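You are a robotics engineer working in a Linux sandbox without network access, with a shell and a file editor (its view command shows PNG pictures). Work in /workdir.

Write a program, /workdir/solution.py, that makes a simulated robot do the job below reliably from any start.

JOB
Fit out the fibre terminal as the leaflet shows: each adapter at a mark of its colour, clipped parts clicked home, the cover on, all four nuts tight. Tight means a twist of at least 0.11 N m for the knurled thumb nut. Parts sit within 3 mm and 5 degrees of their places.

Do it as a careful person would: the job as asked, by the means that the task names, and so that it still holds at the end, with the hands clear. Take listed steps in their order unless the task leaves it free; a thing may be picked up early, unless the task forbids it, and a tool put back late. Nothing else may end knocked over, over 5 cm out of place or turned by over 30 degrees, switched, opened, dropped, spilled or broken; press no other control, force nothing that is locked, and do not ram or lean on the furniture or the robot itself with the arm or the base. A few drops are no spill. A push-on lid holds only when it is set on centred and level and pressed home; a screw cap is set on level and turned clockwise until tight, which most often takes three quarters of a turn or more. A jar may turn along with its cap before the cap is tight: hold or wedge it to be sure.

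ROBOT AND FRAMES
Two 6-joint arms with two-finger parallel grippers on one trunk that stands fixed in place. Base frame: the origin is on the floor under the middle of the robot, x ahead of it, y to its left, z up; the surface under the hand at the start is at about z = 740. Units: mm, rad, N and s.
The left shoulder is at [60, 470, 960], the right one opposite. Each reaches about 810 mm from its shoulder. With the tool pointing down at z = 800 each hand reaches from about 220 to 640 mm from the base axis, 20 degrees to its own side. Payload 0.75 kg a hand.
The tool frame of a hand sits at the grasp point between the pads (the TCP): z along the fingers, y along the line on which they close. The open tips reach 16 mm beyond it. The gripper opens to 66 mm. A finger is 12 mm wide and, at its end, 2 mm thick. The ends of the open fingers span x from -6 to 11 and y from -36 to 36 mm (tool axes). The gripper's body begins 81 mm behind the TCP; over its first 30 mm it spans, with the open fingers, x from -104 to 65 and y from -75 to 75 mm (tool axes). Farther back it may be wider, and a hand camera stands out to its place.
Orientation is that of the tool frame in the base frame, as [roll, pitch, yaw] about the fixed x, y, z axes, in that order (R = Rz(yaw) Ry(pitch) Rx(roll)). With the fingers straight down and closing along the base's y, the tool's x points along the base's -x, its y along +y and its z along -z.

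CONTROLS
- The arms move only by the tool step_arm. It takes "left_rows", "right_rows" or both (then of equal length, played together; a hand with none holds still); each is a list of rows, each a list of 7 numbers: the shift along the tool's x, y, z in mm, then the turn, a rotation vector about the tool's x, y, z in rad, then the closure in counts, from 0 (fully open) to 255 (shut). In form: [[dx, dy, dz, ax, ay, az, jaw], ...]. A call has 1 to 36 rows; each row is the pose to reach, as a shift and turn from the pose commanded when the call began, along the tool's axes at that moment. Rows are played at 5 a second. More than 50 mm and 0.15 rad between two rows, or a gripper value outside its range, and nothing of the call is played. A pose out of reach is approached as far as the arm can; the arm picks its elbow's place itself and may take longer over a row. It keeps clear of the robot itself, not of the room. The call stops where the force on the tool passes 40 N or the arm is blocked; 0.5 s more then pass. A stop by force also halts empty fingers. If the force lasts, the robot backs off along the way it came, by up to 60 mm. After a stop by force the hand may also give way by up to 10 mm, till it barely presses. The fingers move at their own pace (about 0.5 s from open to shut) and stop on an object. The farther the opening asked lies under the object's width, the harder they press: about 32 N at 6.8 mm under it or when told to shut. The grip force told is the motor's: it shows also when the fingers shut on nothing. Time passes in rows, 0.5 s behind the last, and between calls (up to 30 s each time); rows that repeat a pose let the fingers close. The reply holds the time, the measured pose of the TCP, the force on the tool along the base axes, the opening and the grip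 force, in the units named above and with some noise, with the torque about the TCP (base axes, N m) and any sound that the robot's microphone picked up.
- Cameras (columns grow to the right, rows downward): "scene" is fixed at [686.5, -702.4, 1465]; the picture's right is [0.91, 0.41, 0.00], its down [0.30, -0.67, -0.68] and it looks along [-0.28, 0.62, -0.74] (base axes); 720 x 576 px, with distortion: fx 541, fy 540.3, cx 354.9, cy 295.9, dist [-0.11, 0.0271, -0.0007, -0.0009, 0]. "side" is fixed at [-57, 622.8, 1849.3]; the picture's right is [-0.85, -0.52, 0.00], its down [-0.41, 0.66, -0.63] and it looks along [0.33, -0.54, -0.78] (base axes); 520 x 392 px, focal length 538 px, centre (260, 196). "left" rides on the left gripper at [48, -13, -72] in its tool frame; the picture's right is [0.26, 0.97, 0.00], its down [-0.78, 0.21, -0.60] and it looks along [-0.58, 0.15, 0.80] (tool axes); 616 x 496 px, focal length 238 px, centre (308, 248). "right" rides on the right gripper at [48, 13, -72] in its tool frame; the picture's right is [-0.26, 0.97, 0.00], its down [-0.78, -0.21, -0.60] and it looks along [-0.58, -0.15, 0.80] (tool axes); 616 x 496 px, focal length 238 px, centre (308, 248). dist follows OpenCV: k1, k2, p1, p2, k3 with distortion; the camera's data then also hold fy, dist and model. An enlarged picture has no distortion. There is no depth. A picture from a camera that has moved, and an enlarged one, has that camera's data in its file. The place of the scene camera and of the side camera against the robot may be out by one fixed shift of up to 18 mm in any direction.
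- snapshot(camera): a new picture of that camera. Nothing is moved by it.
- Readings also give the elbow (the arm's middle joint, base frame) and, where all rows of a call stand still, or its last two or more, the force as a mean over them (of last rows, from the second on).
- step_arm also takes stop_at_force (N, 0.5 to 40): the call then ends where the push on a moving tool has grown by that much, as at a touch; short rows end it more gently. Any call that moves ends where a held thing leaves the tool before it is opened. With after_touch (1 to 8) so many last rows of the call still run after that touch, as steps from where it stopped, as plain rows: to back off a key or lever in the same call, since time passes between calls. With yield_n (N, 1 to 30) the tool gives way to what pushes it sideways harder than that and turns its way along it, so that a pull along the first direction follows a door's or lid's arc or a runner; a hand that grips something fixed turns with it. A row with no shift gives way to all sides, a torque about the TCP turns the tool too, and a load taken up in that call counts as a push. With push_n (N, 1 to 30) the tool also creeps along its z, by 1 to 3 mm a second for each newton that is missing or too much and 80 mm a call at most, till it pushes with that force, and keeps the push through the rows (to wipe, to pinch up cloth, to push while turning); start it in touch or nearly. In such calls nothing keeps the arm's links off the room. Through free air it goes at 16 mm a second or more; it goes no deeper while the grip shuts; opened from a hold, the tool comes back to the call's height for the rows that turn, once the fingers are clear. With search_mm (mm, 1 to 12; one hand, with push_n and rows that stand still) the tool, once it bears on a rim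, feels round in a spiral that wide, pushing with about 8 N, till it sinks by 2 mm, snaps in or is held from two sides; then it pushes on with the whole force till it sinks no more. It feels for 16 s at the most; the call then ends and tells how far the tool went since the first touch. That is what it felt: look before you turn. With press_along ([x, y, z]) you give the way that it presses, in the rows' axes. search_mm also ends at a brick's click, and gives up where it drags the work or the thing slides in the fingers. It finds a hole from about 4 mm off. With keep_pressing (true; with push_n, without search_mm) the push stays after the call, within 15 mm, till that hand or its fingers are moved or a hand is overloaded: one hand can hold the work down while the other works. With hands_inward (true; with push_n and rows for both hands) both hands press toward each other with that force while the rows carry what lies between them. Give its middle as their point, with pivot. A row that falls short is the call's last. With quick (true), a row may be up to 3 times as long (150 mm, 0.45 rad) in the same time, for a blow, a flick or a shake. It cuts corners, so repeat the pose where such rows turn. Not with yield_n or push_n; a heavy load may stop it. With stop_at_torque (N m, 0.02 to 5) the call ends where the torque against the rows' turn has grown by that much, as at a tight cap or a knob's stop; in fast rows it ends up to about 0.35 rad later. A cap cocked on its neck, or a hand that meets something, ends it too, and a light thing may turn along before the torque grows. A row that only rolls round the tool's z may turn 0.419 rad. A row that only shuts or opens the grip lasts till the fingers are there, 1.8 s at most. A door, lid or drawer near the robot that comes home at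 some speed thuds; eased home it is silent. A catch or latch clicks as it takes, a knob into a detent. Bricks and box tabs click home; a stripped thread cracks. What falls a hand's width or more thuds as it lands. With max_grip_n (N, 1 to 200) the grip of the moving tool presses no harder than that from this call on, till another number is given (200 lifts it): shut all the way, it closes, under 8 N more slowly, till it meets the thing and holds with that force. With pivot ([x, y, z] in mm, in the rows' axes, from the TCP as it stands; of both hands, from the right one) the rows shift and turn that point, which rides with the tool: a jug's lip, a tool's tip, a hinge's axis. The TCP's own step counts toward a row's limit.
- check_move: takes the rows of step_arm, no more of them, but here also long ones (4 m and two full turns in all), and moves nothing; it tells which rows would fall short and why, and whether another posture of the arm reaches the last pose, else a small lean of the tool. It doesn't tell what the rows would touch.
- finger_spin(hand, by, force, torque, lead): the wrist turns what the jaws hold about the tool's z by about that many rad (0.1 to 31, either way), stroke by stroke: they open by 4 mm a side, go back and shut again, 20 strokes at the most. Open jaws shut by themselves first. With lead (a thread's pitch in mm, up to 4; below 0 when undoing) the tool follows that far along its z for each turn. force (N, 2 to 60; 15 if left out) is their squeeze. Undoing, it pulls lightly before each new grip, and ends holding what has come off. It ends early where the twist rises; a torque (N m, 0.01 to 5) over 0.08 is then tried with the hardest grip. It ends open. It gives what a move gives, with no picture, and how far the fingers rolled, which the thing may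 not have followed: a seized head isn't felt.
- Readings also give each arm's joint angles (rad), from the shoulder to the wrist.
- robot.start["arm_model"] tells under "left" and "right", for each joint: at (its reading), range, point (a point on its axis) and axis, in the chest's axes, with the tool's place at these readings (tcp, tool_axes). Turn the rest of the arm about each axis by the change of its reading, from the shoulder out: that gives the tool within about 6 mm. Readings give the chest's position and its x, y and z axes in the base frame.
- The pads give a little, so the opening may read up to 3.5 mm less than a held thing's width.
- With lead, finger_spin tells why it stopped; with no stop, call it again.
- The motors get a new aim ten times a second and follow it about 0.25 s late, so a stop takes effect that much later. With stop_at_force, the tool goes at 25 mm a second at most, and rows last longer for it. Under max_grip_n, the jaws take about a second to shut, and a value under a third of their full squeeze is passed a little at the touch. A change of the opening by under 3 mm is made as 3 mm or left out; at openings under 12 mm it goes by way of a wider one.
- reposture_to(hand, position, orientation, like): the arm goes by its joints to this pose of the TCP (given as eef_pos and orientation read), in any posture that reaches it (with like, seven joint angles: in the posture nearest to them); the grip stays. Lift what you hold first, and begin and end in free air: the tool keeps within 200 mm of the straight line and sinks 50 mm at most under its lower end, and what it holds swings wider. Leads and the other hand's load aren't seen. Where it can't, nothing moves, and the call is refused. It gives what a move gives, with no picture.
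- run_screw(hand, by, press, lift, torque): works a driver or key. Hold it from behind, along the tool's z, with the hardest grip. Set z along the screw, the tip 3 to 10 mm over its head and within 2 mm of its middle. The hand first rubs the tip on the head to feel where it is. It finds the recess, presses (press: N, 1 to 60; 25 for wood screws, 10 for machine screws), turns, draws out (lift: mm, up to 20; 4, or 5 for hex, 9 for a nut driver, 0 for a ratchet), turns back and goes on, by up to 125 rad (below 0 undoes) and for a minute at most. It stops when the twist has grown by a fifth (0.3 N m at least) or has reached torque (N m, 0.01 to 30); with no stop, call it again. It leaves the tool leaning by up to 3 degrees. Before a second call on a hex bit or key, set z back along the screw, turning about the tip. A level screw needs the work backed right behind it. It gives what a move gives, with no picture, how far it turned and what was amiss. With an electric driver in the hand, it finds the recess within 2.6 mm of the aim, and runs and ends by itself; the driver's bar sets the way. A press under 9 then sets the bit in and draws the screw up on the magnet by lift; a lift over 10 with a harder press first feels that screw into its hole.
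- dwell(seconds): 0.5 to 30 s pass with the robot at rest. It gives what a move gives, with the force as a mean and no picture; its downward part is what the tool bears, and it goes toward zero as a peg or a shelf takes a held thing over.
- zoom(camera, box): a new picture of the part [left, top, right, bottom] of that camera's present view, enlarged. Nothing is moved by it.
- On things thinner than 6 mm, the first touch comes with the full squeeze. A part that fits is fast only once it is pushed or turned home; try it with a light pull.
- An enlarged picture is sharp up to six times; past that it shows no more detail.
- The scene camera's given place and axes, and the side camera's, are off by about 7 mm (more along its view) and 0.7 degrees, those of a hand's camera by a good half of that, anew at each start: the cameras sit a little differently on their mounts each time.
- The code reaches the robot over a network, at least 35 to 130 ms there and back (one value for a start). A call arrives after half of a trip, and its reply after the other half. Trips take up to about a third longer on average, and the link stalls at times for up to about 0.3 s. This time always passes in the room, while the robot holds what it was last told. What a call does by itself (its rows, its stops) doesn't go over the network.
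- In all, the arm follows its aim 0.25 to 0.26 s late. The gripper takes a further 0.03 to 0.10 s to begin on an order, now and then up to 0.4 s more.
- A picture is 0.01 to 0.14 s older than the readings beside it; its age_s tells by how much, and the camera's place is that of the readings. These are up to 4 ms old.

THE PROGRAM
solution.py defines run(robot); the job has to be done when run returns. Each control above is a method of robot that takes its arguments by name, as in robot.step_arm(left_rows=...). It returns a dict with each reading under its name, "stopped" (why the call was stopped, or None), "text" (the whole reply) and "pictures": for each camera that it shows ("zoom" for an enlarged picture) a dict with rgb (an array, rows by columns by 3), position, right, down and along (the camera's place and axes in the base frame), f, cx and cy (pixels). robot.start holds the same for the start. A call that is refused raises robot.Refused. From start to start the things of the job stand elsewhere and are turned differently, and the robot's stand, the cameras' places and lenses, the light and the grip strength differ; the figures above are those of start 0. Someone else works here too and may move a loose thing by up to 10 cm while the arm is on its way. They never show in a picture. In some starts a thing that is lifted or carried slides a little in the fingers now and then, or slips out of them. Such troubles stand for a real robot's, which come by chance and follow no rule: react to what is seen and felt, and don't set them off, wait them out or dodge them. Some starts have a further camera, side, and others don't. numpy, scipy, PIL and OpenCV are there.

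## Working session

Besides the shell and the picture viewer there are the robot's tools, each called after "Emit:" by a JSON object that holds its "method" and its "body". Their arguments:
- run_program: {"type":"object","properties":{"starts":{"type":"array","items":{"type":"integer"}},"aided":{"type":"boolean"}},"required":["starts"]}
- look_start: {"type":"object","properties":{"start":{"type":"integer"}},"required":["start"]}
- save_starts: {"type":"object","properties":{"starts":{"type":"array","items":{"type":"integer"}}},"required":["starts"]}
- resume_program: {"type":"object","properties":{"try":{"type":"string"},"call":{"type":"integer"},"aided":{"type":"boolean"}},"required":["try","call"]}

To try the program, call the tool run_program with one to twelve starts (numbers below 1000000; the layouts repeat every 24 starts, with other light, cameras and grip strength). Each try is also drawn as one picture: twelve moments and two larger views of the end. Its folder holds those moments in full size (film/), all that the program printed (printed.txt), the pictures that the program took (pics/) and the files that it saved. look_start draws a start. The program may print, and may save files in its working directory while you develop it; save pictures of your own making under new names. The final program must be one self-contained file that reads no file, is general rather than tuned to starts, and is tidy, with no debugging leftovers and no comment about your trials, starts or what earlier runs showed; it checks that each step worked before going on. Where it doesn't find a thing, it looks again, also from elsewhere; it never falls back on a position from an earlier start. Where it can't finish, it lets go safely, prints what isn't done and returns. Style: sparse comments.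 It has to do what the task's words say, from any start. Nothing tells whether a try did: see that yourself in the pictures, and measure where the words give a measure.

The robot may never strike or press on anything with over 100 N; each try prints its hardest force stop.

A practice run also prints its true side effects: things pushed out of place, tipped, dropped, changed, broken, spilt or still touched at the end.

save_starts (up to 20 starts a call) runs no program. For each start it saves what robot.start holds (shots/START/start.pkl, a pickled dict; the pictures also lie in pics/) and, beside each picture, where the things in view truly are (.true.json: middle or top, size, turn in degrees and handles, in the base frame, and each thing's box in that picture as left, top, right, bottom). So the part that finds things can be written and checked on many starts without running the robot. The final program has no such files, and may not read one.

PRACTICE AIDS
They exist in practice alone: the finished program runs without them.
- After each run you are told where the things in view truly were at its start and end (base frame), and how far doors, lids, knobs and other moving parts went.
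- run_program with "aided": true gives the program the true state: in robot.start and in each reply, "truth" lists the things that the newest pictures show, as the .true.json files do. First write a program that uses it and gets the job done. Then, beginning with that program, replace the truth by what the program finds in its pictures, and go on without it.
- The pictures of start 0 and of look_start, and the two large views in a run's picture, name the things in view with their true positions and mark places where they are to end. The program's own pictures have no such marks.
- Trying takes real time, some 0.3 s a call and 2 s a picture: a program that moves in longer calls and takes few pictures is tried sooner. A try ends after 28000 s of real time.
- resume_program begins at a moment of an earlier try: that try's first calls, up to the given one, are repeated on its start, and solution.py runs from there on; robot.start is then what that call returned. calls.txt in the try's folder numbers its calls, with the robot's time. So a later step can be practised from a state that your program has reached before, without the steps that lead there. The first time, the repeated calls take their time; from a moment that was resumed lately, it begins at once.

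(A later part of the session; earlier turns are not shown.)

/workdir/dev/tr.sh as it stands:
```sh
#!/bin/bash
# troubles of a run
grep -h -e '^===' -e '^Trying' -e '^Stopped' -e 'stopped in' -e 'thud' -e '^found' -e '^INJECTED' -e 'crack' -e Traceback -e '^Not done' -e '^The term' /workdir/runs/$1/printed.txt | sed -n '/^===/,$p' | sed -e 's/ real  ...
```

```bash
cd /workdir; ls runs | tail -12; for s in 15 13 28 0 12 43; do echo "--- $s"; dev/tr.sh 040_start$s 1500; done
```

```text
038_start37
039_start0
040_start0
040_start12
040_start13
040_start15
040_start26
040_start27
040_start28
040_start31
040_start32
040_start43
--- 15
; 
#0 spool c113 t329 | INJECTED drop spool row 27 of 32 [318.3, -56.1, 817.3] in shell [-80.29 -11.68  77.73] | ! the arm was stopped on its way | found spool 0.78 [355.81 -33.68 759.53] [-0.21  0.48  0.85] | ! the spool is not where it should be | ! the shell is not where it should be | found grommet 0.98 [ 327.14 -142.43  745.45] [0. 1. 0.] | ! the spool does not go in | ! the spool does not go home | ! the shell is not where it should be | found cover 0.90 [ 400.55 -314.96  753.07] [ 0.03 -0.    1.  ] | found green adapter 0.90 [ 378.28 -206.71  745.  ] [-0. -0.  1.] | found grommet 0.66 [ 668.67 -295.33  745.45] [0. 1. 0.] | INJECTED drop cover row 16 of 27 [448.7, -105.9, 869.9] in shell [-166.9    42.9   127.93] | ! the arm was stopped on its way | found cover 0.81 [ 442.66 -168.39  776.3 ] [0.19 0.01 0.98] | ! the shell is not where it should be | 4 ! the shell is nowhere to be seen | Stopped: the shell is nowhere to be seen | Not done: spool, spool, splitter, blue adapter, blue adapter, green adapter, green adapter, blue adapter, green adapter, grommet, grommet, clamp, nut, nut, deck, holder, holder, cover, nut, nut

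--- 13
; #0 spool c89 t255; #1 spool c115 t303; 
#2 splitter c137 t338 | INJECTED drop splitter row 10 of 21 [306.6, -137.4, 815.7] in shell [106.87 -89.79  77.21] | ! the arm was stopped on its way | found splitter 0.78 [ 279.92 -180.6   747.05] [-0.  0.  1.]
#3 blue adapter c186 t431; #4 blue adapter c210 t474; #5 green adapter c231 t516; #6 green adapter c253 t552; 
#7 blue adapter c282 t608 | INJECTED drop blue adapter row 27 of 30 [308.5, -101.6, 808.2] in shell [ 75.33 -77.72  68.49] | ! the arm was stopped on its way | found blue adapter 0.92 [ 300.52 -112.12  745.  ] [0. 0. 1.]
#8 green adapter c329 t703; #9 grommet c363 t770; #10 grommet c425 t901; 
#11 clamp c475 t1000 | INJECTED drop clamp row 22 of 26 [409.8, 70.0, 809.0] in shell [-64.14  63.33  69.17] | ! the arm was stopped on its way | found clamp 0.91 [431.23  70.89 743.83] [ 0. -0.  1.] | ! the clamp cannot be taken as it lies | found clamp 0.91 [430.33  72.45 743.83] [-0. -0.  1.] | ! the clamp cannot be taken as it lies | found clamp 0.96 [431.    70.69 743.83] [-0.  0.  1.] | ! the clamp cannot be taken as it lies | found clamp 0.96 [431.14  70.85 743.83] [-0.  0.  1.] | ! the clamp cannot be taken as it lies | found clamp 0.96 [430.85  70.79 743.83] [-0.  0.  1.] | ! the clamp cannot be taken as it lies | found clamp 0.97 [430.94  70.82 743.83] [-0.  0.  1.] | ! the clamp cannot be taken as it lies | found clamp 0.90 [431.14  70.95 743.83] [-0. -0.  1.] | ! the clamp cannot be taken as it lies | found clamp 0.96 [430.93  71.   743.83] [-0.  0.  1.] | ! the clamp cannot be taken as it lies | found clamp 0.90 [431.13  70.87 743.83] [-0. -0.  1.] | ! the clamp cannot be taken as it lies | found clamp 0.96 [430.9   70.99 743.83] [0. 0. 1.] | ! the clamp cannot be taken as it lies | found clamp 0.91 [431.15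  70.99 743.83] [-0. -0.  1.] | ! the clamp cannot be taken as it lies | Stopped: the clamp cannot be taken as it lies | Not done: clamp, nut, nut, deck, holder, holder, cover, nut, nut

--- 28
; #0 spool c149 t371; #1 spool c186 t446; 
#2 splitter c226 t528 | [234 step_arm] l the force on the tool passed its limit at 55 N (the readings are from after the stop) | ! the fingers did not get round the splitter | [242 step_arm] l the force on the tool passed its limit at 43 N (the readings are from after the stop) | 2 ! the fingers did not get round the splitter
#3 blue adapter c309 t710; #4 blue adapter c340 t760; #5 green adapter c377 t823; 
#6 green adapter c402 t868 | ! the green adapter does not go home | ! the green adapter does not click, so it is upside down
#7 blue adapter c592 t1161 | 2 ! the blue adapter does not click, so it is upside down
#8 green adapter c787 t1536 | ! the green adapter does not click, so it is upside down
#9 grommet c919 t1774; #10 grommet c959 t1847; #11 clamp c1004 t1930; #12 nut c1046 t2014; #13 nut c1201 t2268; #14 deck c1319 t2461; #15 holder c1352 t2530; 
#16 holder c1385 t2603 | [1392 step_arm] l the force on the tool passed its limit at 40 N (the readings are from after the stop) | ! the arm was stopped on its way down | [1406 step_arm] l the force on the tool passed its limit at 46 N (the readings are from after the stop) | ! the fingers did not get round the holder
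#17 cover c1444 t2734; #18 nut c1478 t2789; 
#19 nut c1605 t2988 | The terminal is fitted out.

--- 0
; #0 spool c133 t331; #1 spool c172 t412; 
#2 splitter c210 t492 | ! the splitter does not click, so it is upside down
#3 blue adapter c313 t705; #4 blue adapter c341 t756; #5 green adapter c374 t831; #6 green adapter c397 t874; #7 blue adapter c421 t920; #8 green adapter c453 t977; #9 grommet c497 t1057; #10 grommet c563 t1188; #11 clamp c612 t1282; #12 nut c659 t1369; #13 nut c789 t1576; 
#14 deck c894 t1738 | INJECTED drop deck row 14 of 19 [321.9, 13.0, 808.9] in shell [186.82  56.46  68.93] | ! the arm was stopped on its way | found deck 0.73 [344.63  35.26 745.23] [-0.  0.  1.]
#15 holder c942 t1840 | INJECTED drop holder row 12 of 21 [523.1, -184.7, 823.2] in shell [ -10.4  -144.18   85.93] | ! the arm was stopped on its way | found holder 0.94 [ 539.85 -136.21  747.35] [-0. -0.  1.]
#16 holder c978 t1919; 
#17 cover c1012 t1992 | INJECTED drop cover row 12 of 27 [432.8, -313.1, 846.3] in shell [-139.05  -52.85  109.22] | ! the arm was stopped on its way | found cover 0.85 [ 433.35 -349.99  764.4 ] [-0.01  0.16  0.99] | INJECTED drop cover row 11 of 25 [421.9, -301.5, 846.9] in shell [-127.44  -41.95  109.65] | ! the arm was stopped on its way | found cover 0.85 [ 414.06 -331.71  770.89] [-0.01  0.25  0.97]
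#18 nut c1099 t2228; 
#19 nut c1220 t2431 | The terminal is fitted out.

--- 12
; #0 spool c90 t252; #1 spool c128 t327; 
#2 splitter c166 t406 | ! the splitter does not click, so it is upside down
#3 blue adapter c270 t637; #4 blue adapter c292 t677; #5 green adapter c313 t711; #6 green adapter c333 t746; #7 blue adapter c352 t776; #8 green adapter c375 t816; #9 grommet c408 t883; #10 grommet c471 t1007; 
#11 clamp c547 t1139 | INJECTED drop clamp row 14 of 25 [423.2, -28.7, 825.8] in shell [-157.58  -39.33   87.26] | ! the arm was stopped on its way | found clamp 0.95 [410.95 -21.15 743.83] [-0. -0.  1.]
#12 nut c608 t1239 | INJECTED drop nut row 24 of 26 [480.2, -109.5, 793.3] in shell [-94.62  36.11  55.02] | ! the arm was stopped on its way | found nut 0.85 [ 491.61 -129.9   758.82] [ 0.77  0.29 -0.56]
#13 nut c754 t1498; 
#14 deck c880 t1693 | INJECTED drop deck row 9 of 18 [383.5, 4.5, 807.1] in shell [-183.9   -83.83   67.16] | ! the arm was stopped on its way | found deck 0.94 [436.37  72.55 745.23] [-0.  0.  1.]
#15 holder c929 t1799; #16 holder c959 t1855; 
#17 cover c999 t1946 | INJECTED drop cover row 12 of 23 [496.7, -280.7, 844.2] in shell [ 58.87 105.15 104.5 ] | ! the arm was stopped on its way | found cover 0.78 [ 509.77 -331.63  760.83] [0.03 0.13 0.99] | ! the fingers did not get round the cover
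#18 nut c1068 t2104; 
#19 nut c1182 t2282 | The terminal is fitted out.

--- 43
; #0 spool c87 t248; #1 spool c108 t291; 
#2 splitter c132 t334 | ! the splitter does not click, so it is upside down
#3 blue adapter c224 t511; #4 blue adapter c248 t554; #5 green adapter c277 t607; #6 green adapter c297 t644; #7 blue adapter c319 t685; #8 green adapter c351 t750; 
#9 grommet c389 t825 | ! the grommet is not where it should be | found grommet 1.00 [306.32 114.26 745.45] [ 0.  1. -0.] | ! the fingers did not get round the grommet
#10 grommet c475 t983; #11 clamp c562 t1130; #12 nut c606 t1196; #13 nut c704 t1346; #14 deck c845 t1566; #15 holder c876 t1631; #16 holder c913 t1710; 
#17 cover c942 t1773 | [962 step_arm] r the force on the tool passed its limit at 40 N (the readings are from after the stop)
#18 nut c967 t1811; 
#19 nut c1114 t2049 | The terminal is fitted out.
```

```bash
cd /workdir; cat src/n_job.py
```

```text
# ---------------------------------------------------------------- the job

class Job(Fitter):
    def planner(self, part):
        return Planner(self.arms, lambda T: self.relief(part, [] if T is None else [Part(part.kind, T)]), part.kind)

    def shell_grip(self, goal):
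        """An arm and grip with which the shell can be taken here and let go at the goal."""
        options = []
        for arm in self.arms:
            grips = carrying_grips(shell_kind, self.W).feasible(arm, self.relief())
            if len(grips):
                ends = goal @ inv(self.W) @ grips.tools
                cost = grips.cost + strain(arm, ends) + 9 * (np.abs(arm.chain.ik(ends) - arm.chain.ik(grips.tools))[:, 5] > 2.5)
                cost[Relief(self.ground, self.usable, []).clearance(ends, grips.opening) < 3] = np.inf
                options.append((cost.min(), arm, grips[cost.argmin()]))
        cost, arm, grip = min(options, key=lambda option: option[0], default=(np.inf, None, None))
        return (arm, grip) if cost < 6 else None

    def clearing(self, part, goal):
        """The best move that takes a part out of the shell's way."""
        def in_the_way(spots):
            return swept_distance(spots, self.W, goal[None, :2, 3], yaws)[0] < 16 + part.kind.radius

        yaws = np.array([heading(self.W[:, 0]) + wrap(heading(goal[:, 0]) - heading(self.W[:, 0]))])
        around, without = self.relief(), self.relief(part, [Part(shell_kind, goal)])
        moves = [move for arm in self.arms
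                 for move in carries(arm, part.kind, part.T, around, without, near_shoulders(self.arms, in_the_way))]
        return min(moves, key=lambda move: move.cost, default=None)

    def place_shell(self):
        """Draws the shell to where every site is within reach, after clearing its way."""
        sites = [site for site in self.sites if not site.done]
        self.rescue()
        places = shell_places(self.arms, self.W, sites, self.loose, self.usable)[:60]
        for limit, (goal, blockers) in product((1.1, 1.3, 3), places):
            if not all(fitters(self.arms, site, goal, (limit,)) for site in sites):
                continue
            if np.allclose(goal[:2], self.W[:2], atol=0.5):
                return
            found = self.shell_grip(goal)
            if found and all(self.clearing(part, goal) for part in blockers):
                break
        else:
            raise Trouble("there is no place for the shell within reach")
        SAY("shell goal", goal[:2, 3], np.degrees(heading(goal[:, 0])), [part.kind.name for part in blockers])
        for part in blockers:
            moves = (self.clearing(part, goal) for _ in range(3))
            if not any(move and self.carry(part, move) for move in moves):
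                raise Trouble("the shell's way cannot be cleared")
        arm, grip = found
        if not self.pick(arm, self.shell, grip):
            raise Trouble("the shell stands a little differently")
        start, turn = self.W, wrap(heading(goal[:, 0]) - heading(self.W[:, 0]))
        count = int(max(norm((goal - start)[:2, 3]) / 9, abs(turn) / 0.06)) + 2
        way = [shifted(start, (goal - start)[:3, 3] * s + Z * 3) @ turned(Z, turn * s) for s in np.linspace(0, 1, count)]
        arm.glide([arm.chain.ik(W @ inv(self.grasp)) for W in way + way[-1:] + [shifted(way[-1], -Z * 3.5)]])
        self.shell.T = levelled(shell_kind, arm.tool @ self.grasp)
        self.let_go(arm, rise=70)
        self.sight_shell(arm)

    def rescue(self):
        """Lays what has fallen on other things back on the table, unless it has fallen into its place."""
        site = next(site for site in self.sites if not site.done)
        for part in [part for part in self.loose if part.perched]:
            kind, place = part.kind, Part(site.kind, self.W @ site.at)
            off, R = part.middle - place.middle, place.T[:3, :3].T @ part.T[:3, :3]
            if (kind is site.kind and not kind.clicks and not site.filled and norm(off[:2]) < 2.5
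                    and off[2] < (site.entry + 1 if kind is nut else 2.5) and R[2, 2] > 0.99
                    and (kind.round or abs(R[0, 0]) > 0.99)):
                site.filled = True
                self.loose.remove(part)
                continue
            options = (self.planner(part).moves(part.T, self.arms, tip) for tip in (False, False, False, True))
            if not any(moves and self.carry(part, moves[0]) for moves in options):
                self.mirages.append(part)
                raise Lost(part, "cannot be taken as it lies")

    def fetch(self, site):
        """Takes a part for the site, after setting it upright and within reach if need be; returns the arm."""
        takers = fitters(self.arms, site, self.W)
        for _ in range(20):
            parts = sorted((part for part in self.loose if part.kind is site.kind),
                           key=lambda part: norm(part.middle - self.W[:3, 3]))
            if not parts:
                raise Trouble("no " + site.kind.name + " is to be seen")
            routes = ((part, self.planner(part).route(part.T, takers, depth)) for depth in range(5) for part in parts)
            part, route = next((pair for pair in routes if pair[1] is not None), (parts[0], None))
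            if route is None:
                raise Lost(part, "cannot be taken as it lies")
            if route:
                SAY("carry", part.kind.name, len(route), np.degrees(route[0].grip.tilt), route[0].T[:2, 3])
                self.carry(part, route[0])
            else:
                arm, grip = self.planner(part).take(part.T, takers) or (None, None)
                if arm and self.pick(arm, part, grip):
                    return arm
        raise Trouble("the " + site.kind.name + " could not be set upright within reach")

    def insert(self, site):
        """Brings a part into its site and lets go of it there."""
        kind, arm = site.kind, self.fetch(site)
        part, snaps = self.held, arm.snaps
        for attempt in range(3):
            home, aim = self.enter(arm, site)
            if kind is nut:
                site.turn, site.tight = 0.0, False
                arm.play([arm.command(arm.q)])
                self.spin(arm, site, STROKE - arm.q[5])
                self.held, site.filled = None, True
                return self.loose.remove(part)
            if arm.snaps == snaps:
                self.press(arm, home, aim, 24 if kind.clicks else 8)
            self.check_hold(arm)
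            if arm.snaps > snaps or (not kind.clicks and arm.tool[2, 3] < home[2, 3] + 3):
                self.let_go(arm)
                self.loose.remove(part)
                site.filled = True
                return
            height = arm.tool[2, 3] - home[2, 3]
            arm.slide(shifted(home, Z * (site.entry + 10)), 4)
            if kind.alike and kind.clicks and height < (4 if attempt else 0.5):
                part.T = kind.upended(part.T)
                raise Trouble("the " + kind.name + " does not click, so it is upside down")
        raise Trouble("the " + kind.name + " does not go home")

    def install(self, site):
        if not site.filled and not any(part.kind is site.kind for part in self.loose):
            self.search(Part(site.kind, self.W @ site.at))
        self.rescue()
        if not site.filled:
            ahead = [other for other in self.sites if not other.done] if site.kind in (deck, cover) else [site]
            if not all(fitters(self.arms, other, self.W) for other in ahead):
                self.place_shell()
            self.insert(site)
        elif site.kind is nut and not site.tight:
            self.confirm(site)
        if site.kind is nut and not site.tight:
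            self.tighten(site)
        if not site.kind.clicks:
            self.confirm(site)
        elif not site.done:
            site.done = True
            self.sight_shell(self.hand)
        site.done = True

    def recover(self):
        """Frees the hand and brings what is known of the bench up to date."""
        arm, part = self.hand, self.held
        near, bumped = arm.tool[:3, 3], arm.stop and "left the tool" not in arm.stop
        if part is self.shell or (part is not None and self.dropped(arm)):
            part.T, part.lost = arm.tool @ self.grasp, True
            if part is self.shell:
                part.T = levelled(shell_kind, part.T)
            self.let_go(arm)
        elif part is not None:
            self.set_down(arm, shifted(self.taken_at, Z * 0.7))
        if self.shell.lost or bumped or self.setbacks in (4, 8):
            arm.stay(3, jaw=OPEN)
            _, view, fit = self.find_shell(self.arms, [self.W])
            self.shell.T, self.shell.lost = view.camera @ fit.T, False
        if self.setbacks in (3, 6):
            self.recheck(near)
        for part in [part for part in self.loose if part.lost]:
            self.loose.remove(part)
            self.search(part)

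    def persist(self, step, *arguments, tries=12):
        """Runs a step, and after each trouble puts things in order and runs it again."""
        for self.setbacks in range(tries):
            try:
                if self.setbacks and self.sites:
                    self.recover()
                return step(*arguments)
            except (Trouble, self.robot.Refused) as error:
                trouble = str(error)
                print("Trying again:", trouble)
                SAY("  at call", self.robot.n)
        raise Trouble(trouble)

    def prepare(self):
        self.sites = leaflet_steps(self.get_bearings())
        self.survey()

    def work(self):
        self.persist(self.prepare, tries=2)
        self.persist(self.place_shell)
        for site in self.sites:
            MARK_STEP(self, site)
            self.persist(self.install, site)

    def finish(self):
        """Puts back whatever is still held and takes both hands away."""
        if self.held is not None:
            self.persist(self.recover, tries=2)
        for arm in self.arms:
            self.persist(self.park, arm, tries=2)


def run(robot):
    job = Job(robot)
    for stage in (job.work, job.finish):
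        try:
            stage()
        except Trouble as trouble:
            print("Stopped:", trouble)
    left = [site.kind.name for site in job.sites if not site.done]
    print("Not done: " + (", ".join(left) or "any step") if left or not job.sites else "The terminal is fitted out.")
```

```bash
cd /workdir; cat src/j_hands.py
```

```text
# ---------------------------------------------------------------- moving about, picking up and setting down

def fit_thing(view, shape, T, others, info, stages, reaches=(1.5, 0.8, 0.5), axes=None, enough=0.85):
    """Fits a shape that is expected at T in the base frame; info and stages are along the base's axes or the given ones."""
    F = pose(apply(T, shape.centre), axes)
    own, start = inv(F) @ T, inv(view.camera) @ F

    def edges(C):
        back = inv(view.camera @ C)
        return Edges(view, [(shape, own)], C, [(s, back @ at) for s, at in others], inv(F) @ pose(Z * TABLE), F[2, :3])

    fit = Fit(start, -1)
    for first in range(len(stages)):
        if fit.support < enough:
            C = hunt(edges, start, np.zeros(3), stages[first:], 500)
            fit = max(fit, refine([edges(C)], C, start, info, reaches), key=lambda fit: fit.support)
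    fit.world = view.camera @ fit.T @ own
    return fit


ON_TABLE = spread((6, 6, 0.7), (0.4, 0.4, 12))
NEARBY = (((2.5, 2.5, 0.3), (0.1, 0.1, 6), 0.002, 1.5), ((0.8, 0.8, 0.3), (0.1, 0.1, 2), 0.002, 0.6))
ANYHOW = spread(6, 12), ((3, 11, 0.02, 1.6), (1, 3.5, 0.008, 0.7))


def shows_underside(view, T):
    """Whether a standing grommet shows the dark grooves that run beside its web underneath."""
    x, y = np.meshgrid(np.linspace(-4.5, 4.5, 19), np.arange(-50, 51) / 10)
    uv = view.pixels(apply(T, np.stack([x, y, 0 * x + GROMMET.size[2]], -1)))
    across = np.median(view.sample(uv).mean(2), 1, keepdims=True)
    dips = cv2.morphologyEx(across, cv2.MORPH_BLACKHAT, np.ones((23, 1)))[12:-12]
    return T[2, 2] > 0.9 and unit(view.eye - T[:3, 3])[2] > 0.85 and view.shows(uv).all() and dips.sum() > 6


class Bench:
    """What is known of the table, and the arms' ways across it."""

    def __init__(self, robot):
        self.robot = robot
        self.arms = [Arm(robot, "right"), Arm(robot, "left")]
        self.shell, self.loose, self.sites = Part(shell_kind, None), [], []
        self.ground = np.full(MAP_SIZE[::-1], TABLE, np.float32)
        self.ground[:PLATFORM_X] = PLATFORM_TOP
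        self.usable = np.zeros(self.ground.shape, np.uint8)
        self.held, self.grasp, self.hand, self.mirages, self.setbacks = None, None, self.arms[0], [], 0

    @property
    def W(self):
        return self.shell.T

    def seated(self):
        return [Part(site.kind, self.W @ site.at) for site in self.sites if site.filled]

    def parts(self, but=None):
        return [part for part in [self.shell] + self.seated() + self.loose if part is not but and part is not self.held]

    def relief(self, but=None, extra=()):
        return Relief(self.ground, self.usable, self.parts(but) + list(extra), 0.7 * max(self.setbacks - 1, 0))

    def around(self, point, but=None, within=70):
        return [(part.kind.shape, part.T) for part in self.parts(but)
                if norm((part.middle - point)[:2]) < within + part.kind.radius]

    def park(self, arm):
        T = pose((300, 1.15 * arm.chain.shoulder[1], 990), DOWN)
        if norm(arm.tool[:3, 3] - T[:3, 3]) > 25:
            self.go(arm, T)

    def travel(self, arm, T, jaw=None):
        for other in self.arms:
            if other is not arm:
                self.park(other)
        self.hand = arm
        self.go(arm, T, jaw)

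    def go(self, arm, T, jaw=None):
        """Up, across and down again, no higher than what lies between demands."""
        relief, start = self.relief(), arm.tool
        load = None if self.held is None else apply(self.grasp, self.held.kind.hull)
        opening = max(arm.opening, jaw or 0)
        lowest = lambda tool: apply(tool, np.vstack([FINGERS, BODY] + ([] if load is None else [load])))[:, 2].min()

        def column(tool, level):
            rise = max(level - lowest(tool), 0)
            qs = arm.chain.ik(np.array([shifted(tool, Z * h) for h in np.linspace(0, rise, int(rise / 22) + 2)]))
            qs[1:, 2] = np.maximum(qs[1:, 2], np.minimum(qs[0, 2], 0.55))
            return list(qs)

        far = norm((T - start)[:2, 3]) > 50
        for level in TABLE + np.array([22, 36, 52, 65, 85, 110, 150, 200])[2 * far:]:
            up, down = column(start, level), column(T, level)[::-1]
            a, b = up[-1], down[0]
            count = int(np.abs((b - a) * [14, 12, 10, 8, 8, 8]).max()) + 2
            across_q = np.linspace(a, b, 6 * count)
            across = arm.chain.fk(across_q)
            if (min(relief.clearance(across, o, load).min() for o in (opening, arm.opening)) > 7
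                    and arm.leeway(across_q).min() > 14):
                break
        s = np.linspace(0, 1, count + 1)[1:]
        across = [a + (b - a) * u for u in 0.5 * s + 0.25 * (1 - np.cos(PI * s))]
        rising = norm(up[-1] - up[0]) > 1e-3
        if rising and jaw is not None and not arm.glide(up[1:], rest=False):
            raise Trouble("the arm was stopped on its way up")
        path = (up[1:] + [a] if rising and jaw is None else []) + across
        if not arm.glide(path + ([b] + down[1:] if norm(down[-1] - b) > 1e-3 else []), jaw):
            raise Trouble("the arm was stopped on its way")

    def sight_part(self, arm, part):
        """Fits a loose part from where the hand is; returns its pose as that arm sees it, or None."""
        view = close_up(arm, part.middle, part.kind.radius + 9)
        if view is None:
            return None
        fit = fit_thing(view, part.kind.shape, part.T, self.around(part.middle, part),
                        *(ANYHOW if part.perched else (ON_TABLE, NEARBY)))
        LOG(view, fit, "sight " + part.kind.name)
        if fit.support < (0.7 if part.perched else 0.62) or fit.count < 30:
            return None
        return part.kind.upended(fit.world) if part.kind is grommet and shows_underside(view, fit.world) else fit.world

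    def pick(self, arm, part, grip):
        """Has a last look at the part from just above it and takes it, unless it lies a little differently."""
        kind, planned = part.kind, part.T
        look = nudge(grip.tools, (-7, 0, -45, 0, 0, 0))
        relief = self.relief()
        while look[2, 3] < 900 and (relief.clearance(look[None], grip.opening + 8)[0] < 5
                                    or arm.leeway(arm.chain.ik(look[None]))[0] < 14):
            look = shifted(look, Z * 6)
        self.travel(arm, look, jaw=grip.opening)
        seen = self.sight_part(arm, part)
        if seen is None:
            self.mirages.append(part)
            raise Lost(part)
        if kind.round:
            seen = seen @ turned(Z, -gap(planned, seen)[5])
        part.T = seen if part.perched else levelled(kind, seen)
        change = gap(planned, part.T)
        if norm(change[:3]) > 4 or norm(change[3:]) > 0.14:
            SAY("  differently", change)
            return False
        tool = shifted(part.T @ inv(planned) @ grip.tools, apply(seen, kind.bulk.centre) - part.middle)
        above = shifted(tool, Z * max(apply(part.T, kind.hull)[:, 2].max() + 8 - apply(tool, Z * TIP)[2], 8))
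        if relief.clearance(arm.chain.fk(np.array(arm.line(above, 6))), grip.opening).min() < 2:
            self.go(arm, above)
        aim = arm.settle_over(above, [Z * TIP], 1.1, 3)
        drop = (tool - above)[:3, 3]
        free = arm.glide([arm.chain.ik(shifted(aim, drop * s)) for s in (0.4, 0.75, 1)])
        for _ in range(2):
            SAY("  down", (arm.tool - tool)[:3, 3])
            if free and arm.tool[2, 3] > tool[2, 3] + 1:
                drop = drop + np.clip((tool - arm.tool)[:3, 3], -3, 3)
                free = arm.glide([arm.chain.ik(shifted(aim, drop))])
        if not free or arm.tool[2, 3] > tool[2, 3] + 3:
            arm.slide(shifted(above, Z * 15))
            raise Trouble("the fingers did not get round the " + kind.name)
        SAY("pick", kind.name, arm.name, "miss", gap(tool, arm.tool)[:3], "z", seen[2, 3] - part.T[2, 3], "change", change[:3])
        arm.stay(3, jaw=0)
        SAY("  opening", arm.opening, grip.width)
        if not (0.6 * kind.spans.min() < arm.opening if part.perched else -4.5 < arm.opening - grip.width < 3):
            arm.stay(2, jaw=grip.opening)
            arm.slide(shifted(above, Z * 15))
            self.mirages.append(part)
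            raise Lost(part)
        self.held, self.grasp = part, inv(arm.tool) @ shifted(part.T, apply(seen, kind.bulk.centre) - part.middle)
        self.grasp[1, 3] -= apply(self.grasp, kind.pinch if part.T[2, 2] > 0.9 else kind.bulk.centre)[1]
        self.taken_at, arm.load = arm.tool, kind.weight
        return True

    def dropped(self, arm):
        return arm.opening < 0.5 * self.held.kind.spans.min() or "left the tool" in arm.stop

    def check_hold(self, arm):
        if self.dropped(arm):
            raise Trouble("the " + self.held.kind.name + " slipped out of the fingers")

    def let_go(self, arm, rise=30):
        """Opens as wide as there is room, so that no finger catches on the way up."""
        openings = np.minimum(arm.opening + np.array([26, 20, 15, 11, 8]), OPEN)
        clear = self.relief().clearance(np.array([arm.tool] * 5), openings + 4)
        opening = openings[(clear >= min(clear[-1] - 0.3, 4)).argmax()]
        arm.load, self.held = 0.0, None
        arm.play([arm.command(arm.q)] * 4, jaw=opening)
        SAY("  let go", opening, arm.opening, clear)
        if openings[-1] < arm.opening < opening - 2:
            arm.stay(3, jaw=arm.opening - 4)
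        arm.slide(shifted(arm.tool, Z * rise), 10, rest=False)

    def set_down(self, arm, tool):
        self.travel(arm, shifted(tool, Z * 6))
        arm.slide(tool, 3)
        self.check_hold(arm)
        self.let_go(arm)

    def carry(self, part, move):
        if not self.pick(move.arm, part, move.grip):
            return False
        self.set_down(move.arm, move.release)
        part.T, part.perched = levelled(part.kind, move.T), False
        return True


class Lost(Trouble):
    def __init__(self, part, why="is not where it should be"):
        super().__init__("the " + part.kind.name + " " + why)
        part.lost = True
```

```bash
cd /workdir; cat src/i_plan.py
```

```text
# ---------------------------------------------------------------- planning grips and moves

def levelled(kind, T):
    """The resting pose on the table that is nearest to T."""
    R = T[:3, :3]
    k = np.abs(R[2]).argmax()
    aside = kind.round and abs(R[2, 2]) < 0.7
    now, up = (R[:, 2], unit(R[:, 2] * [1, 1, 0])) if aside else (R[:, k], Z * np.sign(R[2, k]))
    return kind.resting(rot(unit(np.cross(now, up)) * angle_between(now, up)) @ R, *apply(T, kind.bulk.centre)[:2])


def lies_flat(kind, T, height=2.5, tilt=7):
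    rest = levelled(kind, T)
    return apply(T, kind.bulk.centre)[2] < apply(rest, kind.bulk.centre)[2] + height and norm(gap(T, rest)[3:]) < rad(tilt)


def strain(arm, tools):
    """A cost of reaching tool poses: small in the middle of the arm's range, infinite beyond it."""
    q = arm.chain.ik(tools)
    over = lambda value, width: np.maximum(value / width, 0) ** 2
    cost = (over(1.0 - q[..., 2], 0.4) + over(q[..., 1] - 1.1, 0.12) + over(0.7 - q[..., 4], 0.3)
            + over(q[..., 4] - 1.85, 0.3) + over(np.abs(q[..., 3]) - 0.7, 0.8) + over(np.abs(q[..., 5]) - 1.9, 1.6))
    cost[~within_reach(q)] = np.inf
    near = np.isfinite(cost) & (tools[:, 0, 3] < 360)
    leeway = arm.leeway(q[near])
    cost[near] += np.where(leeway > 11.5, over(24 - leeway, 11), np.inf)
    for barred in arm.barred:
        away = (q - barred) ** 2 @ (1, 1, 1, 1, 1, 0.3)
        cost += np.where(away > 0.005, 3 * np.exp(-away / 0.1), np.inf)
    return cost


def combos(*values):
    return [v.ravel() for v in np.meshgrid(*map(np.asarray, values), indexing="ij")]


def cross_ways(kind, T):
    """The level directions across which a part can be gripped: heading, width, and its length the other way."""
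    R = T[:3, :3]
    if kind.round and abs(R[2, 2]) > 0.7:
        return [(a, kind.spans[0], 0) for a in np.arange(12) * PI / 12]
    if kind.round:
        return [(heading(R[:, 2]) + PI / 2, kind.spans[0], 0), (heading(R[:, 2]), kind.spans[2], 0)]
    level = np.argsort(np.abs(R[2]))[:2]
    return [(heading(R[:, i]), kind.spans[i], min(kind.spans[j], 70)) for i, j in (level, level[::-1]) if kind.spans[i] < 58]


class Grips:
    """Tool poses that grip a part, with the jaws' openings, the widths gripped and their costs."""

    def __init__(self, tools, opening, width, tilt, cost):
        self.tools, self.opening, self.width, self.tilt, self.cost = tools, opening, width, tilt, cost

    def __len__(self):
        return len(self.cost)

    def __getitem__(self, i):
        return Grips(self.tools[i], self.opening[i], self.width[i], self.tilt[i], self.cost[i])

    def feasible(self, arm, relief):
        """Those that the arm can take without touching anything, best first."""
        cost = self.cost + strain(arm, self.tools) + relief.whim * CHANCE.random(len(self))
        grips = Grips(self.tools, self.opening, self.width, self.tilt, cost)[np.isfinite(cost)]
        if len(grips):
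            clear = relief.clearance(grips.tools, grips.opening)
            roomy = relief.clearance(grips.tools, grips.opening + 5)
            grips.cost = np.where(clear > 0.3, grips.cost + 0.5 * (roomy < 0.3), np.inf)
        order = np.argsort(grips.cost)
        return grips[order[np.isfinite(grips.cost[order])]]


def grips_on(kind, T, ways, tilts=(0,), rolls=(0,), skews=(0,), shifts=(0,), lifts=(0,), pad=PAD_X):
    """Grips across the given ways: tilted about the closing line, rolled, askew, shifted along the part or higher up."""
    way, side, tilt, roll, skew, shift, lift, gap_each = combos(range(len(ways)), (0, PI), rad(tilts), rad(rolls),
                                                                rad(skews), shifts, lifts, (8, 4.5, 2.5))
    floor, slant = 1.2, np.sqrt(max(1 - np.max(T[2, :3] ** 2), 0)) * kind.spans.min()
    angle, width, length = np.array(ways)[way].T
    R = about(2, angle + side + skew - PI / 2) @ DOWN @ about(1, tilt) @ about(0, roll)
    pinch = apply(T, kind.pinch if T[2, 2] > 0.9 else kind.bulk.centre)
    along = np.c_[-np.sin(angle), np.cos(angle), 0 * angle] * (shift * np.maximum(length - 24, 0) / 2)[:, None]
    tools = poses(pinch + along + lift[:, None] * Z - R @ np.array([pad, 0, TIP - 3.5]), R)
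    opening = np.minimum(width / np.cos(skew) + 12 * np.abs(np.tan(skew)) + slant + 2 * gap_each, OPEN)
    lowest = (tools[:, 2, 3] + R[:, 2, 2] * TIP + np.minimum(R[:, 2, 0] * -1.6, R[:, 2, 0] * 8.3)
              - np.abs(R[:, 2, 1]) * (opening / 2 + 1.4))
    tools[:, 2, 3] += np.maximum(TABLE + floor - lowest, 0)
    top = apply(T, kind.hull)[:, 2].max()
    higher_tip = np.maximum(lowest, TABLE + floor) + np.abs(R[:, 2, 1]) * (opening + width) / 2
    cost = ((tilt / 0.55) ** 2 + (roll / 0.2) ** 2 + (skew / 0.25) ** 2 + np.abs(shift) + 2.5 / gap_each
            + 0.01 * width + lift / 2.5)
    keep = (higher_tip < top - 2) & ((length > 24) | (shift == 0))
    return Grips(tools, opening, width, tilt, cost)[keep]


def fitting_grips(kind, T):
    """The upright grips with which a part goes into the shell."""
    ways = cross_ways(kind, T) if kind.round else [(heading(T[:3, kind.across]), kind.spans[kind.across], 0)]
    return grips_on(kind, T, ways, pad=1.0 if kind is nut else PAD_X)


def carrying_grips(kind, T):
    if kind is cover and not lies_flat(kind, T):
        return grips_on(kind, T, cross_ways(kind, T), (0, 12, -12, 24, -24), rolls=(0, 8, -8, 16, -16, 24, -24), lifts=(0, 2.5, 5))
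    if kind in (shell_kind, cover):
        return grips_on(kind, T, cross_ways(kind, T), tilts=(0, 8, -8, 16, -16, 24, -24))
    crooked = {} if kind.round else dict(rolls=(0, 12, -12), skews=(0, 18, -18), shifts=(0, 1, -1))
    if not lies_flat(kind, T):
        return grips_on(kind, T, cross_ways(kind, T), (0, 14, -14, 28, -28, -40), lifts=(0, 2.5, 5), **crooked)
    return grips_on(kind, T, cross_ways(kind, T), (0, 12, -12, 24, -24, 33, -33, 40, -40, -45, -49), **crooked)


def site_tools(site, W):
    """The tool poses in which a part can be held when it sits at its site."""
    kind, T = site.kind, W @ site.at
    ways = [(heading(T[:3, 1]), kind.spans[1], 0)]
    if kind is nut:
        ways = [(heading(T[:3, 1]) + a, kind.spans[1], 0) for a in np.arange(4) * PI / 4]
    return grips_on(kind, T, ways).tools[::3]


def fitters(arms, site, W, limits=(1.3, 3.0)):
    """The arms that reach a site with ease, or else those that just do."""
    efforts = [strain(arm, site_tools(site, W)).min() for arm in arms]
    limit = next((limit for limit in limits if min(efforts) < limit), 0)
    return [arm for arm, effort in zip(arms, efforts) if effort < limit]


class Move:
    """Picking a part up and setting it down elsewhere, where it comes to rest at T."""

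    def __init__(self, arm, grip, release, T, cost):
        self.arm, self.grip, self.release, self.T, self.cost = arm, grip, release, T, cost


SPOTS = np.stack(combos(np.arange(200, 640, 12.0), np.arange(-520, 420, 12.0)), -1)
RESIDUE = rad(14)


def set_downs(arm, kind, grips, T, after, relief, wish, limit):
    """Moves with one of the grips that leave the part turned by after (one rotation for each grip), or that about z."""
    spots = SPOTS[(look_up(relief.room, SPOTS) > kind.bulk.size.min() / 2 + 6) & np.isfinite(wish(SPOTS))]
    rng, found = np.random.default_rng(len(spots) + int(10 * relief.whim)), []
    for k in range(len(grips) if len(spots) else 0):
        grip, (tipped, settled) = grips[k], after(grips[k])
        spot, yaw = spots[rng.integers(len(spots), size=1500)], rng.uniform(-PI, PI, 1500)
        turn = poses(np.c_[spot, 0 * yaw], about(2, yaw))
        rest = kind.resting(settled @ T[:3, :3], 0, 0)
        tools = turn @ kind.resting(tipped @ T[:3, :3], 0, 0) @ inv(T) @ grip.tools
        tools[:, 2, 3] += 0.5
        cost = grip.cost + strain(arm, tools) + wish(spot) + 0.1 * np.abs(yaw) + norm(spot - T[:2, 3], axis=1) / 600
        cost += relief.whim * rng.random(1500)
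        best = np.argsort(cost)[:min(np.isfinite(cost).sum(), 400)]
        if len(best):
            foot = apply(rest, kind.hull) @ np.swapaxes(turn[best, :3, :3], 1, 2) + turn[best, None, :3, 3]
            room = look_up(relief.room, foot).min(1)
            free = (room > 6) & (relief.clearance(tools[best], grip.width + 12) > 0.3)
            total = np.where(free, cost[best] + 2 * np.maximum(1 - room / 24, 0), np.inf)
            found += [Move(arm, grip, tools[best[i]], turn[best[i]] @ rest, total[i])
                      for i in np.argsort(total)[:limit] if free[i]]
    return found


def varied(grips, count):
    """The best grips that differ in their leaning."""
    chosen = []
    for k, tool in enumerate(grips.tools):
        if len(chosen) < count and all(np.abs(tool[:3, :3] - grips.tools[j, :3, :3]).max() > 0.19 for j in chosen):
            chosen.append(k)
    return grips[np.array(chosen, int)]


def carries(arm, kind, T, around, without, wish, limit=2):
    grips = varied(carrying_grips(kind, T).feasible(arm, around), 12)
    return set_downs(arm, kind, grips, T, lambda grip: (np.eye(3), np.eye(3)), without, wish, limit)


def tippings(arm, kind, T, around, without, wish, limit=2):
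    """Moves that tip a part over by a quarter turn towards standing; it drops the last bit by itself."""
    top = T[:3, 2]
    ways = [way for way in cross_ways(kind, T) if abs(np.cos(way[0]) * top[0] + np.sin(way[0]) * top[1]) < 0.3 and way[2] < 30]
    if abs(top[2]) > 0.7 and not kind.round:
        ways = ways[:1] if len(ways) < 2 else [max(ways, key=lambda way: abs(np.cos(way[0] - heading(T[:3, 0]))))]
    if not ways:
        return []
    grips = grips_on(kind, T, ways, tilts=(-38, -43, -47, 30, 35), skews=(0,))
    if abs(top[2]) < 0.7:
        grips = grips[grips.tools[:, :3, 2] @ top < 0]

    def after(grip):
        axis = -np.sign(grip.tilt) * grip.tools[:3, 1]
        return rot(axis * (PI / 2 - RESIDUE)), rot(axis * PI / 2)

    return set_downs(arm, kind, varied(grips.feasible(arm, around), 4), T, after, without, wish, limit)


def near_shoulders(arms, avoid=None):
    """A wish for spots that are well within the reach of one of these arms."""
    def wish(spots):
        r = np.min([norm(spots - arm.chain.shoulder[:2], axis=1) for arm in arms], 0)
        cost = (np.maximum(r - 480, 0) / 90) ** 2 + (np.maximum(285 - spots[:, 0], 0) / 40) ** 2
        return cost if avoid is None else np.where(avoid(spots), np.inf, cost)
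    return wish


class Planner:
    """Finds the few moves that bring a part upright to where a fitting arm can take it."""

    def __init__(self, arms, relief_with, kind):
        self.arms, self.relief_with, self.kind = arms, relief_with, kind
        self.without = relief_with(None)

    def take(self, T, takers):
        """The best arm and grip for fitting the part that lies at T, if any."""
        if T[2, 2] < 0.9:
            return None
        around = self.relief_with(T)
        options = [(arm, fitting_grips(self.kind, T).feasible(arm, around)) for arm in takers]
        options = [(arm, grips[0]) for arm, grips in options if len(grips)]
        return min(options, key=lambda option: option[1].cost, default=None)

    def moves(self, T, takers, tip):
        around, wish = self.relief_with(T), near_shoulders(takers)
        found = [move for arm in self.arms
                 for move in (tippings if tip else carries)(arm, self.kind, T, around, self.without, wish)]
        return sorted(found, key=lambda move: move.cost)

    def route(self, T, takers, depth):
        """A list of that many moves after which the part can be taken, or None."""
        if depth == 0:
            return [] if self.take(T, takers) else None
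        quarters = 0 if T[2, 2] > 0.9 else 1 if abs(T[2, 2]) < 0.7 else 2
        options = self.moves(T, takers if depth == 1 else self.arms, True)[:6] if 0 < quarters <= depth else []
        if quarters < depth:
            options += self.moves(T, takers, False)[:(12, 8, 4, 3)[depth - 1]]
        for move in options:
            rest = self.route(move.T, takers, depth - 1)
            if rest is not None:
                return [move] + rest
        return None


def shell_distance(points, spots, yaws):
    """How far points lie outside the shell, for each of its poses."""
    d = points[None, :, :2] - spots[:, None]
    cos, sin = np.cos(yaws)[:, None], np.sin(yaws)[:, None]
    x, y = np.abs(d[..., 0] * cos + d[..., 1] * sin), np.abs(d[..., 1] * cos - d[..., 0] * sin)
    return np.minimum(np.hypot(np.maximum(x - 100, 0), np.maximum(y - 69, 0)), np.hypot(np.maximum(x - 113, 0), y) - 8)


def swept_distance(points, W, spots, yaws):
    """The same along the shell's straight way from W to each pose."""
    yaw = heading(W[:, 0])
    return np.min([shell_distance(points, W[:2, 3] + s * (spots - W[:2, 3]), yaw + s * (yaws - yaw))
                   for s in (0.25, 0.5, 0.75, 1)], 0)


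def shell_places(arms, W, sites, parts, usable):
    """Poses to drag the shell to so that every site is in reach, with the parts in the way, easiest first."""
    dx, dy, turn = combos(np.arange(-200, 101, 10.0), np.arange(-200, 201, 10.0), rad(np.arange(-90, 91, 7.5)))
    spots, yaws = W[:2, 3] + np.c_[dx, dy], heading(W[:, 0]) + turn
    place = lambda P: P @ np.swapaxes(about(2, yaws), 1, 2)[..., :2] + spots[:, None]
    at = place(np.array([site.at[:3, 3] for site in sites]))
    reach = np.min([norm(at - arm.chain.shoulder[:2], axis=2) for arm in arms], 0)
    cost = ((np.maximum(reach.max(1) - 550, 0) / 22) ** 2 + (np.maximum(300 - at[..., 0].min(1), 0) / 40) ** 2
            + np.hypot(dx, dy) / 250 + 0.5 * np.abs(turn) + 0.7 * ((dx != 0) | (dy != 0) | (turn != 0)))
    rim = np.array([(x, y, 0) for x in (-95, 0, 95) for y in (-63, 63)] + [(x, 0, 0) for x in COVER_STUDS])
    good = (reach.max(1) < 582) & (at[..., 0].min(1) > 250) & look_up(usable, place(rim)).all(1)
    for part in parts:
        if part.kind is cover:
            shoulder = min((arm.chain.shoulder for arm in arms), key=lambda p: norm(p - part.middle))
            good &= norm(spots - shoulder[:2], axis=1) < 578
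    spots, yaws, cost = spots[good], yaws[good], cost[good]
    moved = (norm(spots - W[:2, 3], axis=1) > 1) | (np.abs(yaws - heading(W[:, 0])) > 0.01)
    blocked = []
    for part in parts:
        foot = np.unique(np.round(apply(part.T, part.kind.hull)[:, :2] / 4) * 4, axis=0)
        blocked.append(moved & (swept_distance(foot, W, spots, yaws).min(1) < 10))
        cost = cost + blocked[-1] * {cover: 8, deck: 1.6}.get(part.kind, 1)
    return [(flat(*spots[k], TABLE, yaws[k]), [part for part, b in zip(parts, blocked) if b[k]])
            for k in np.argsort(cost)[:200]]
```

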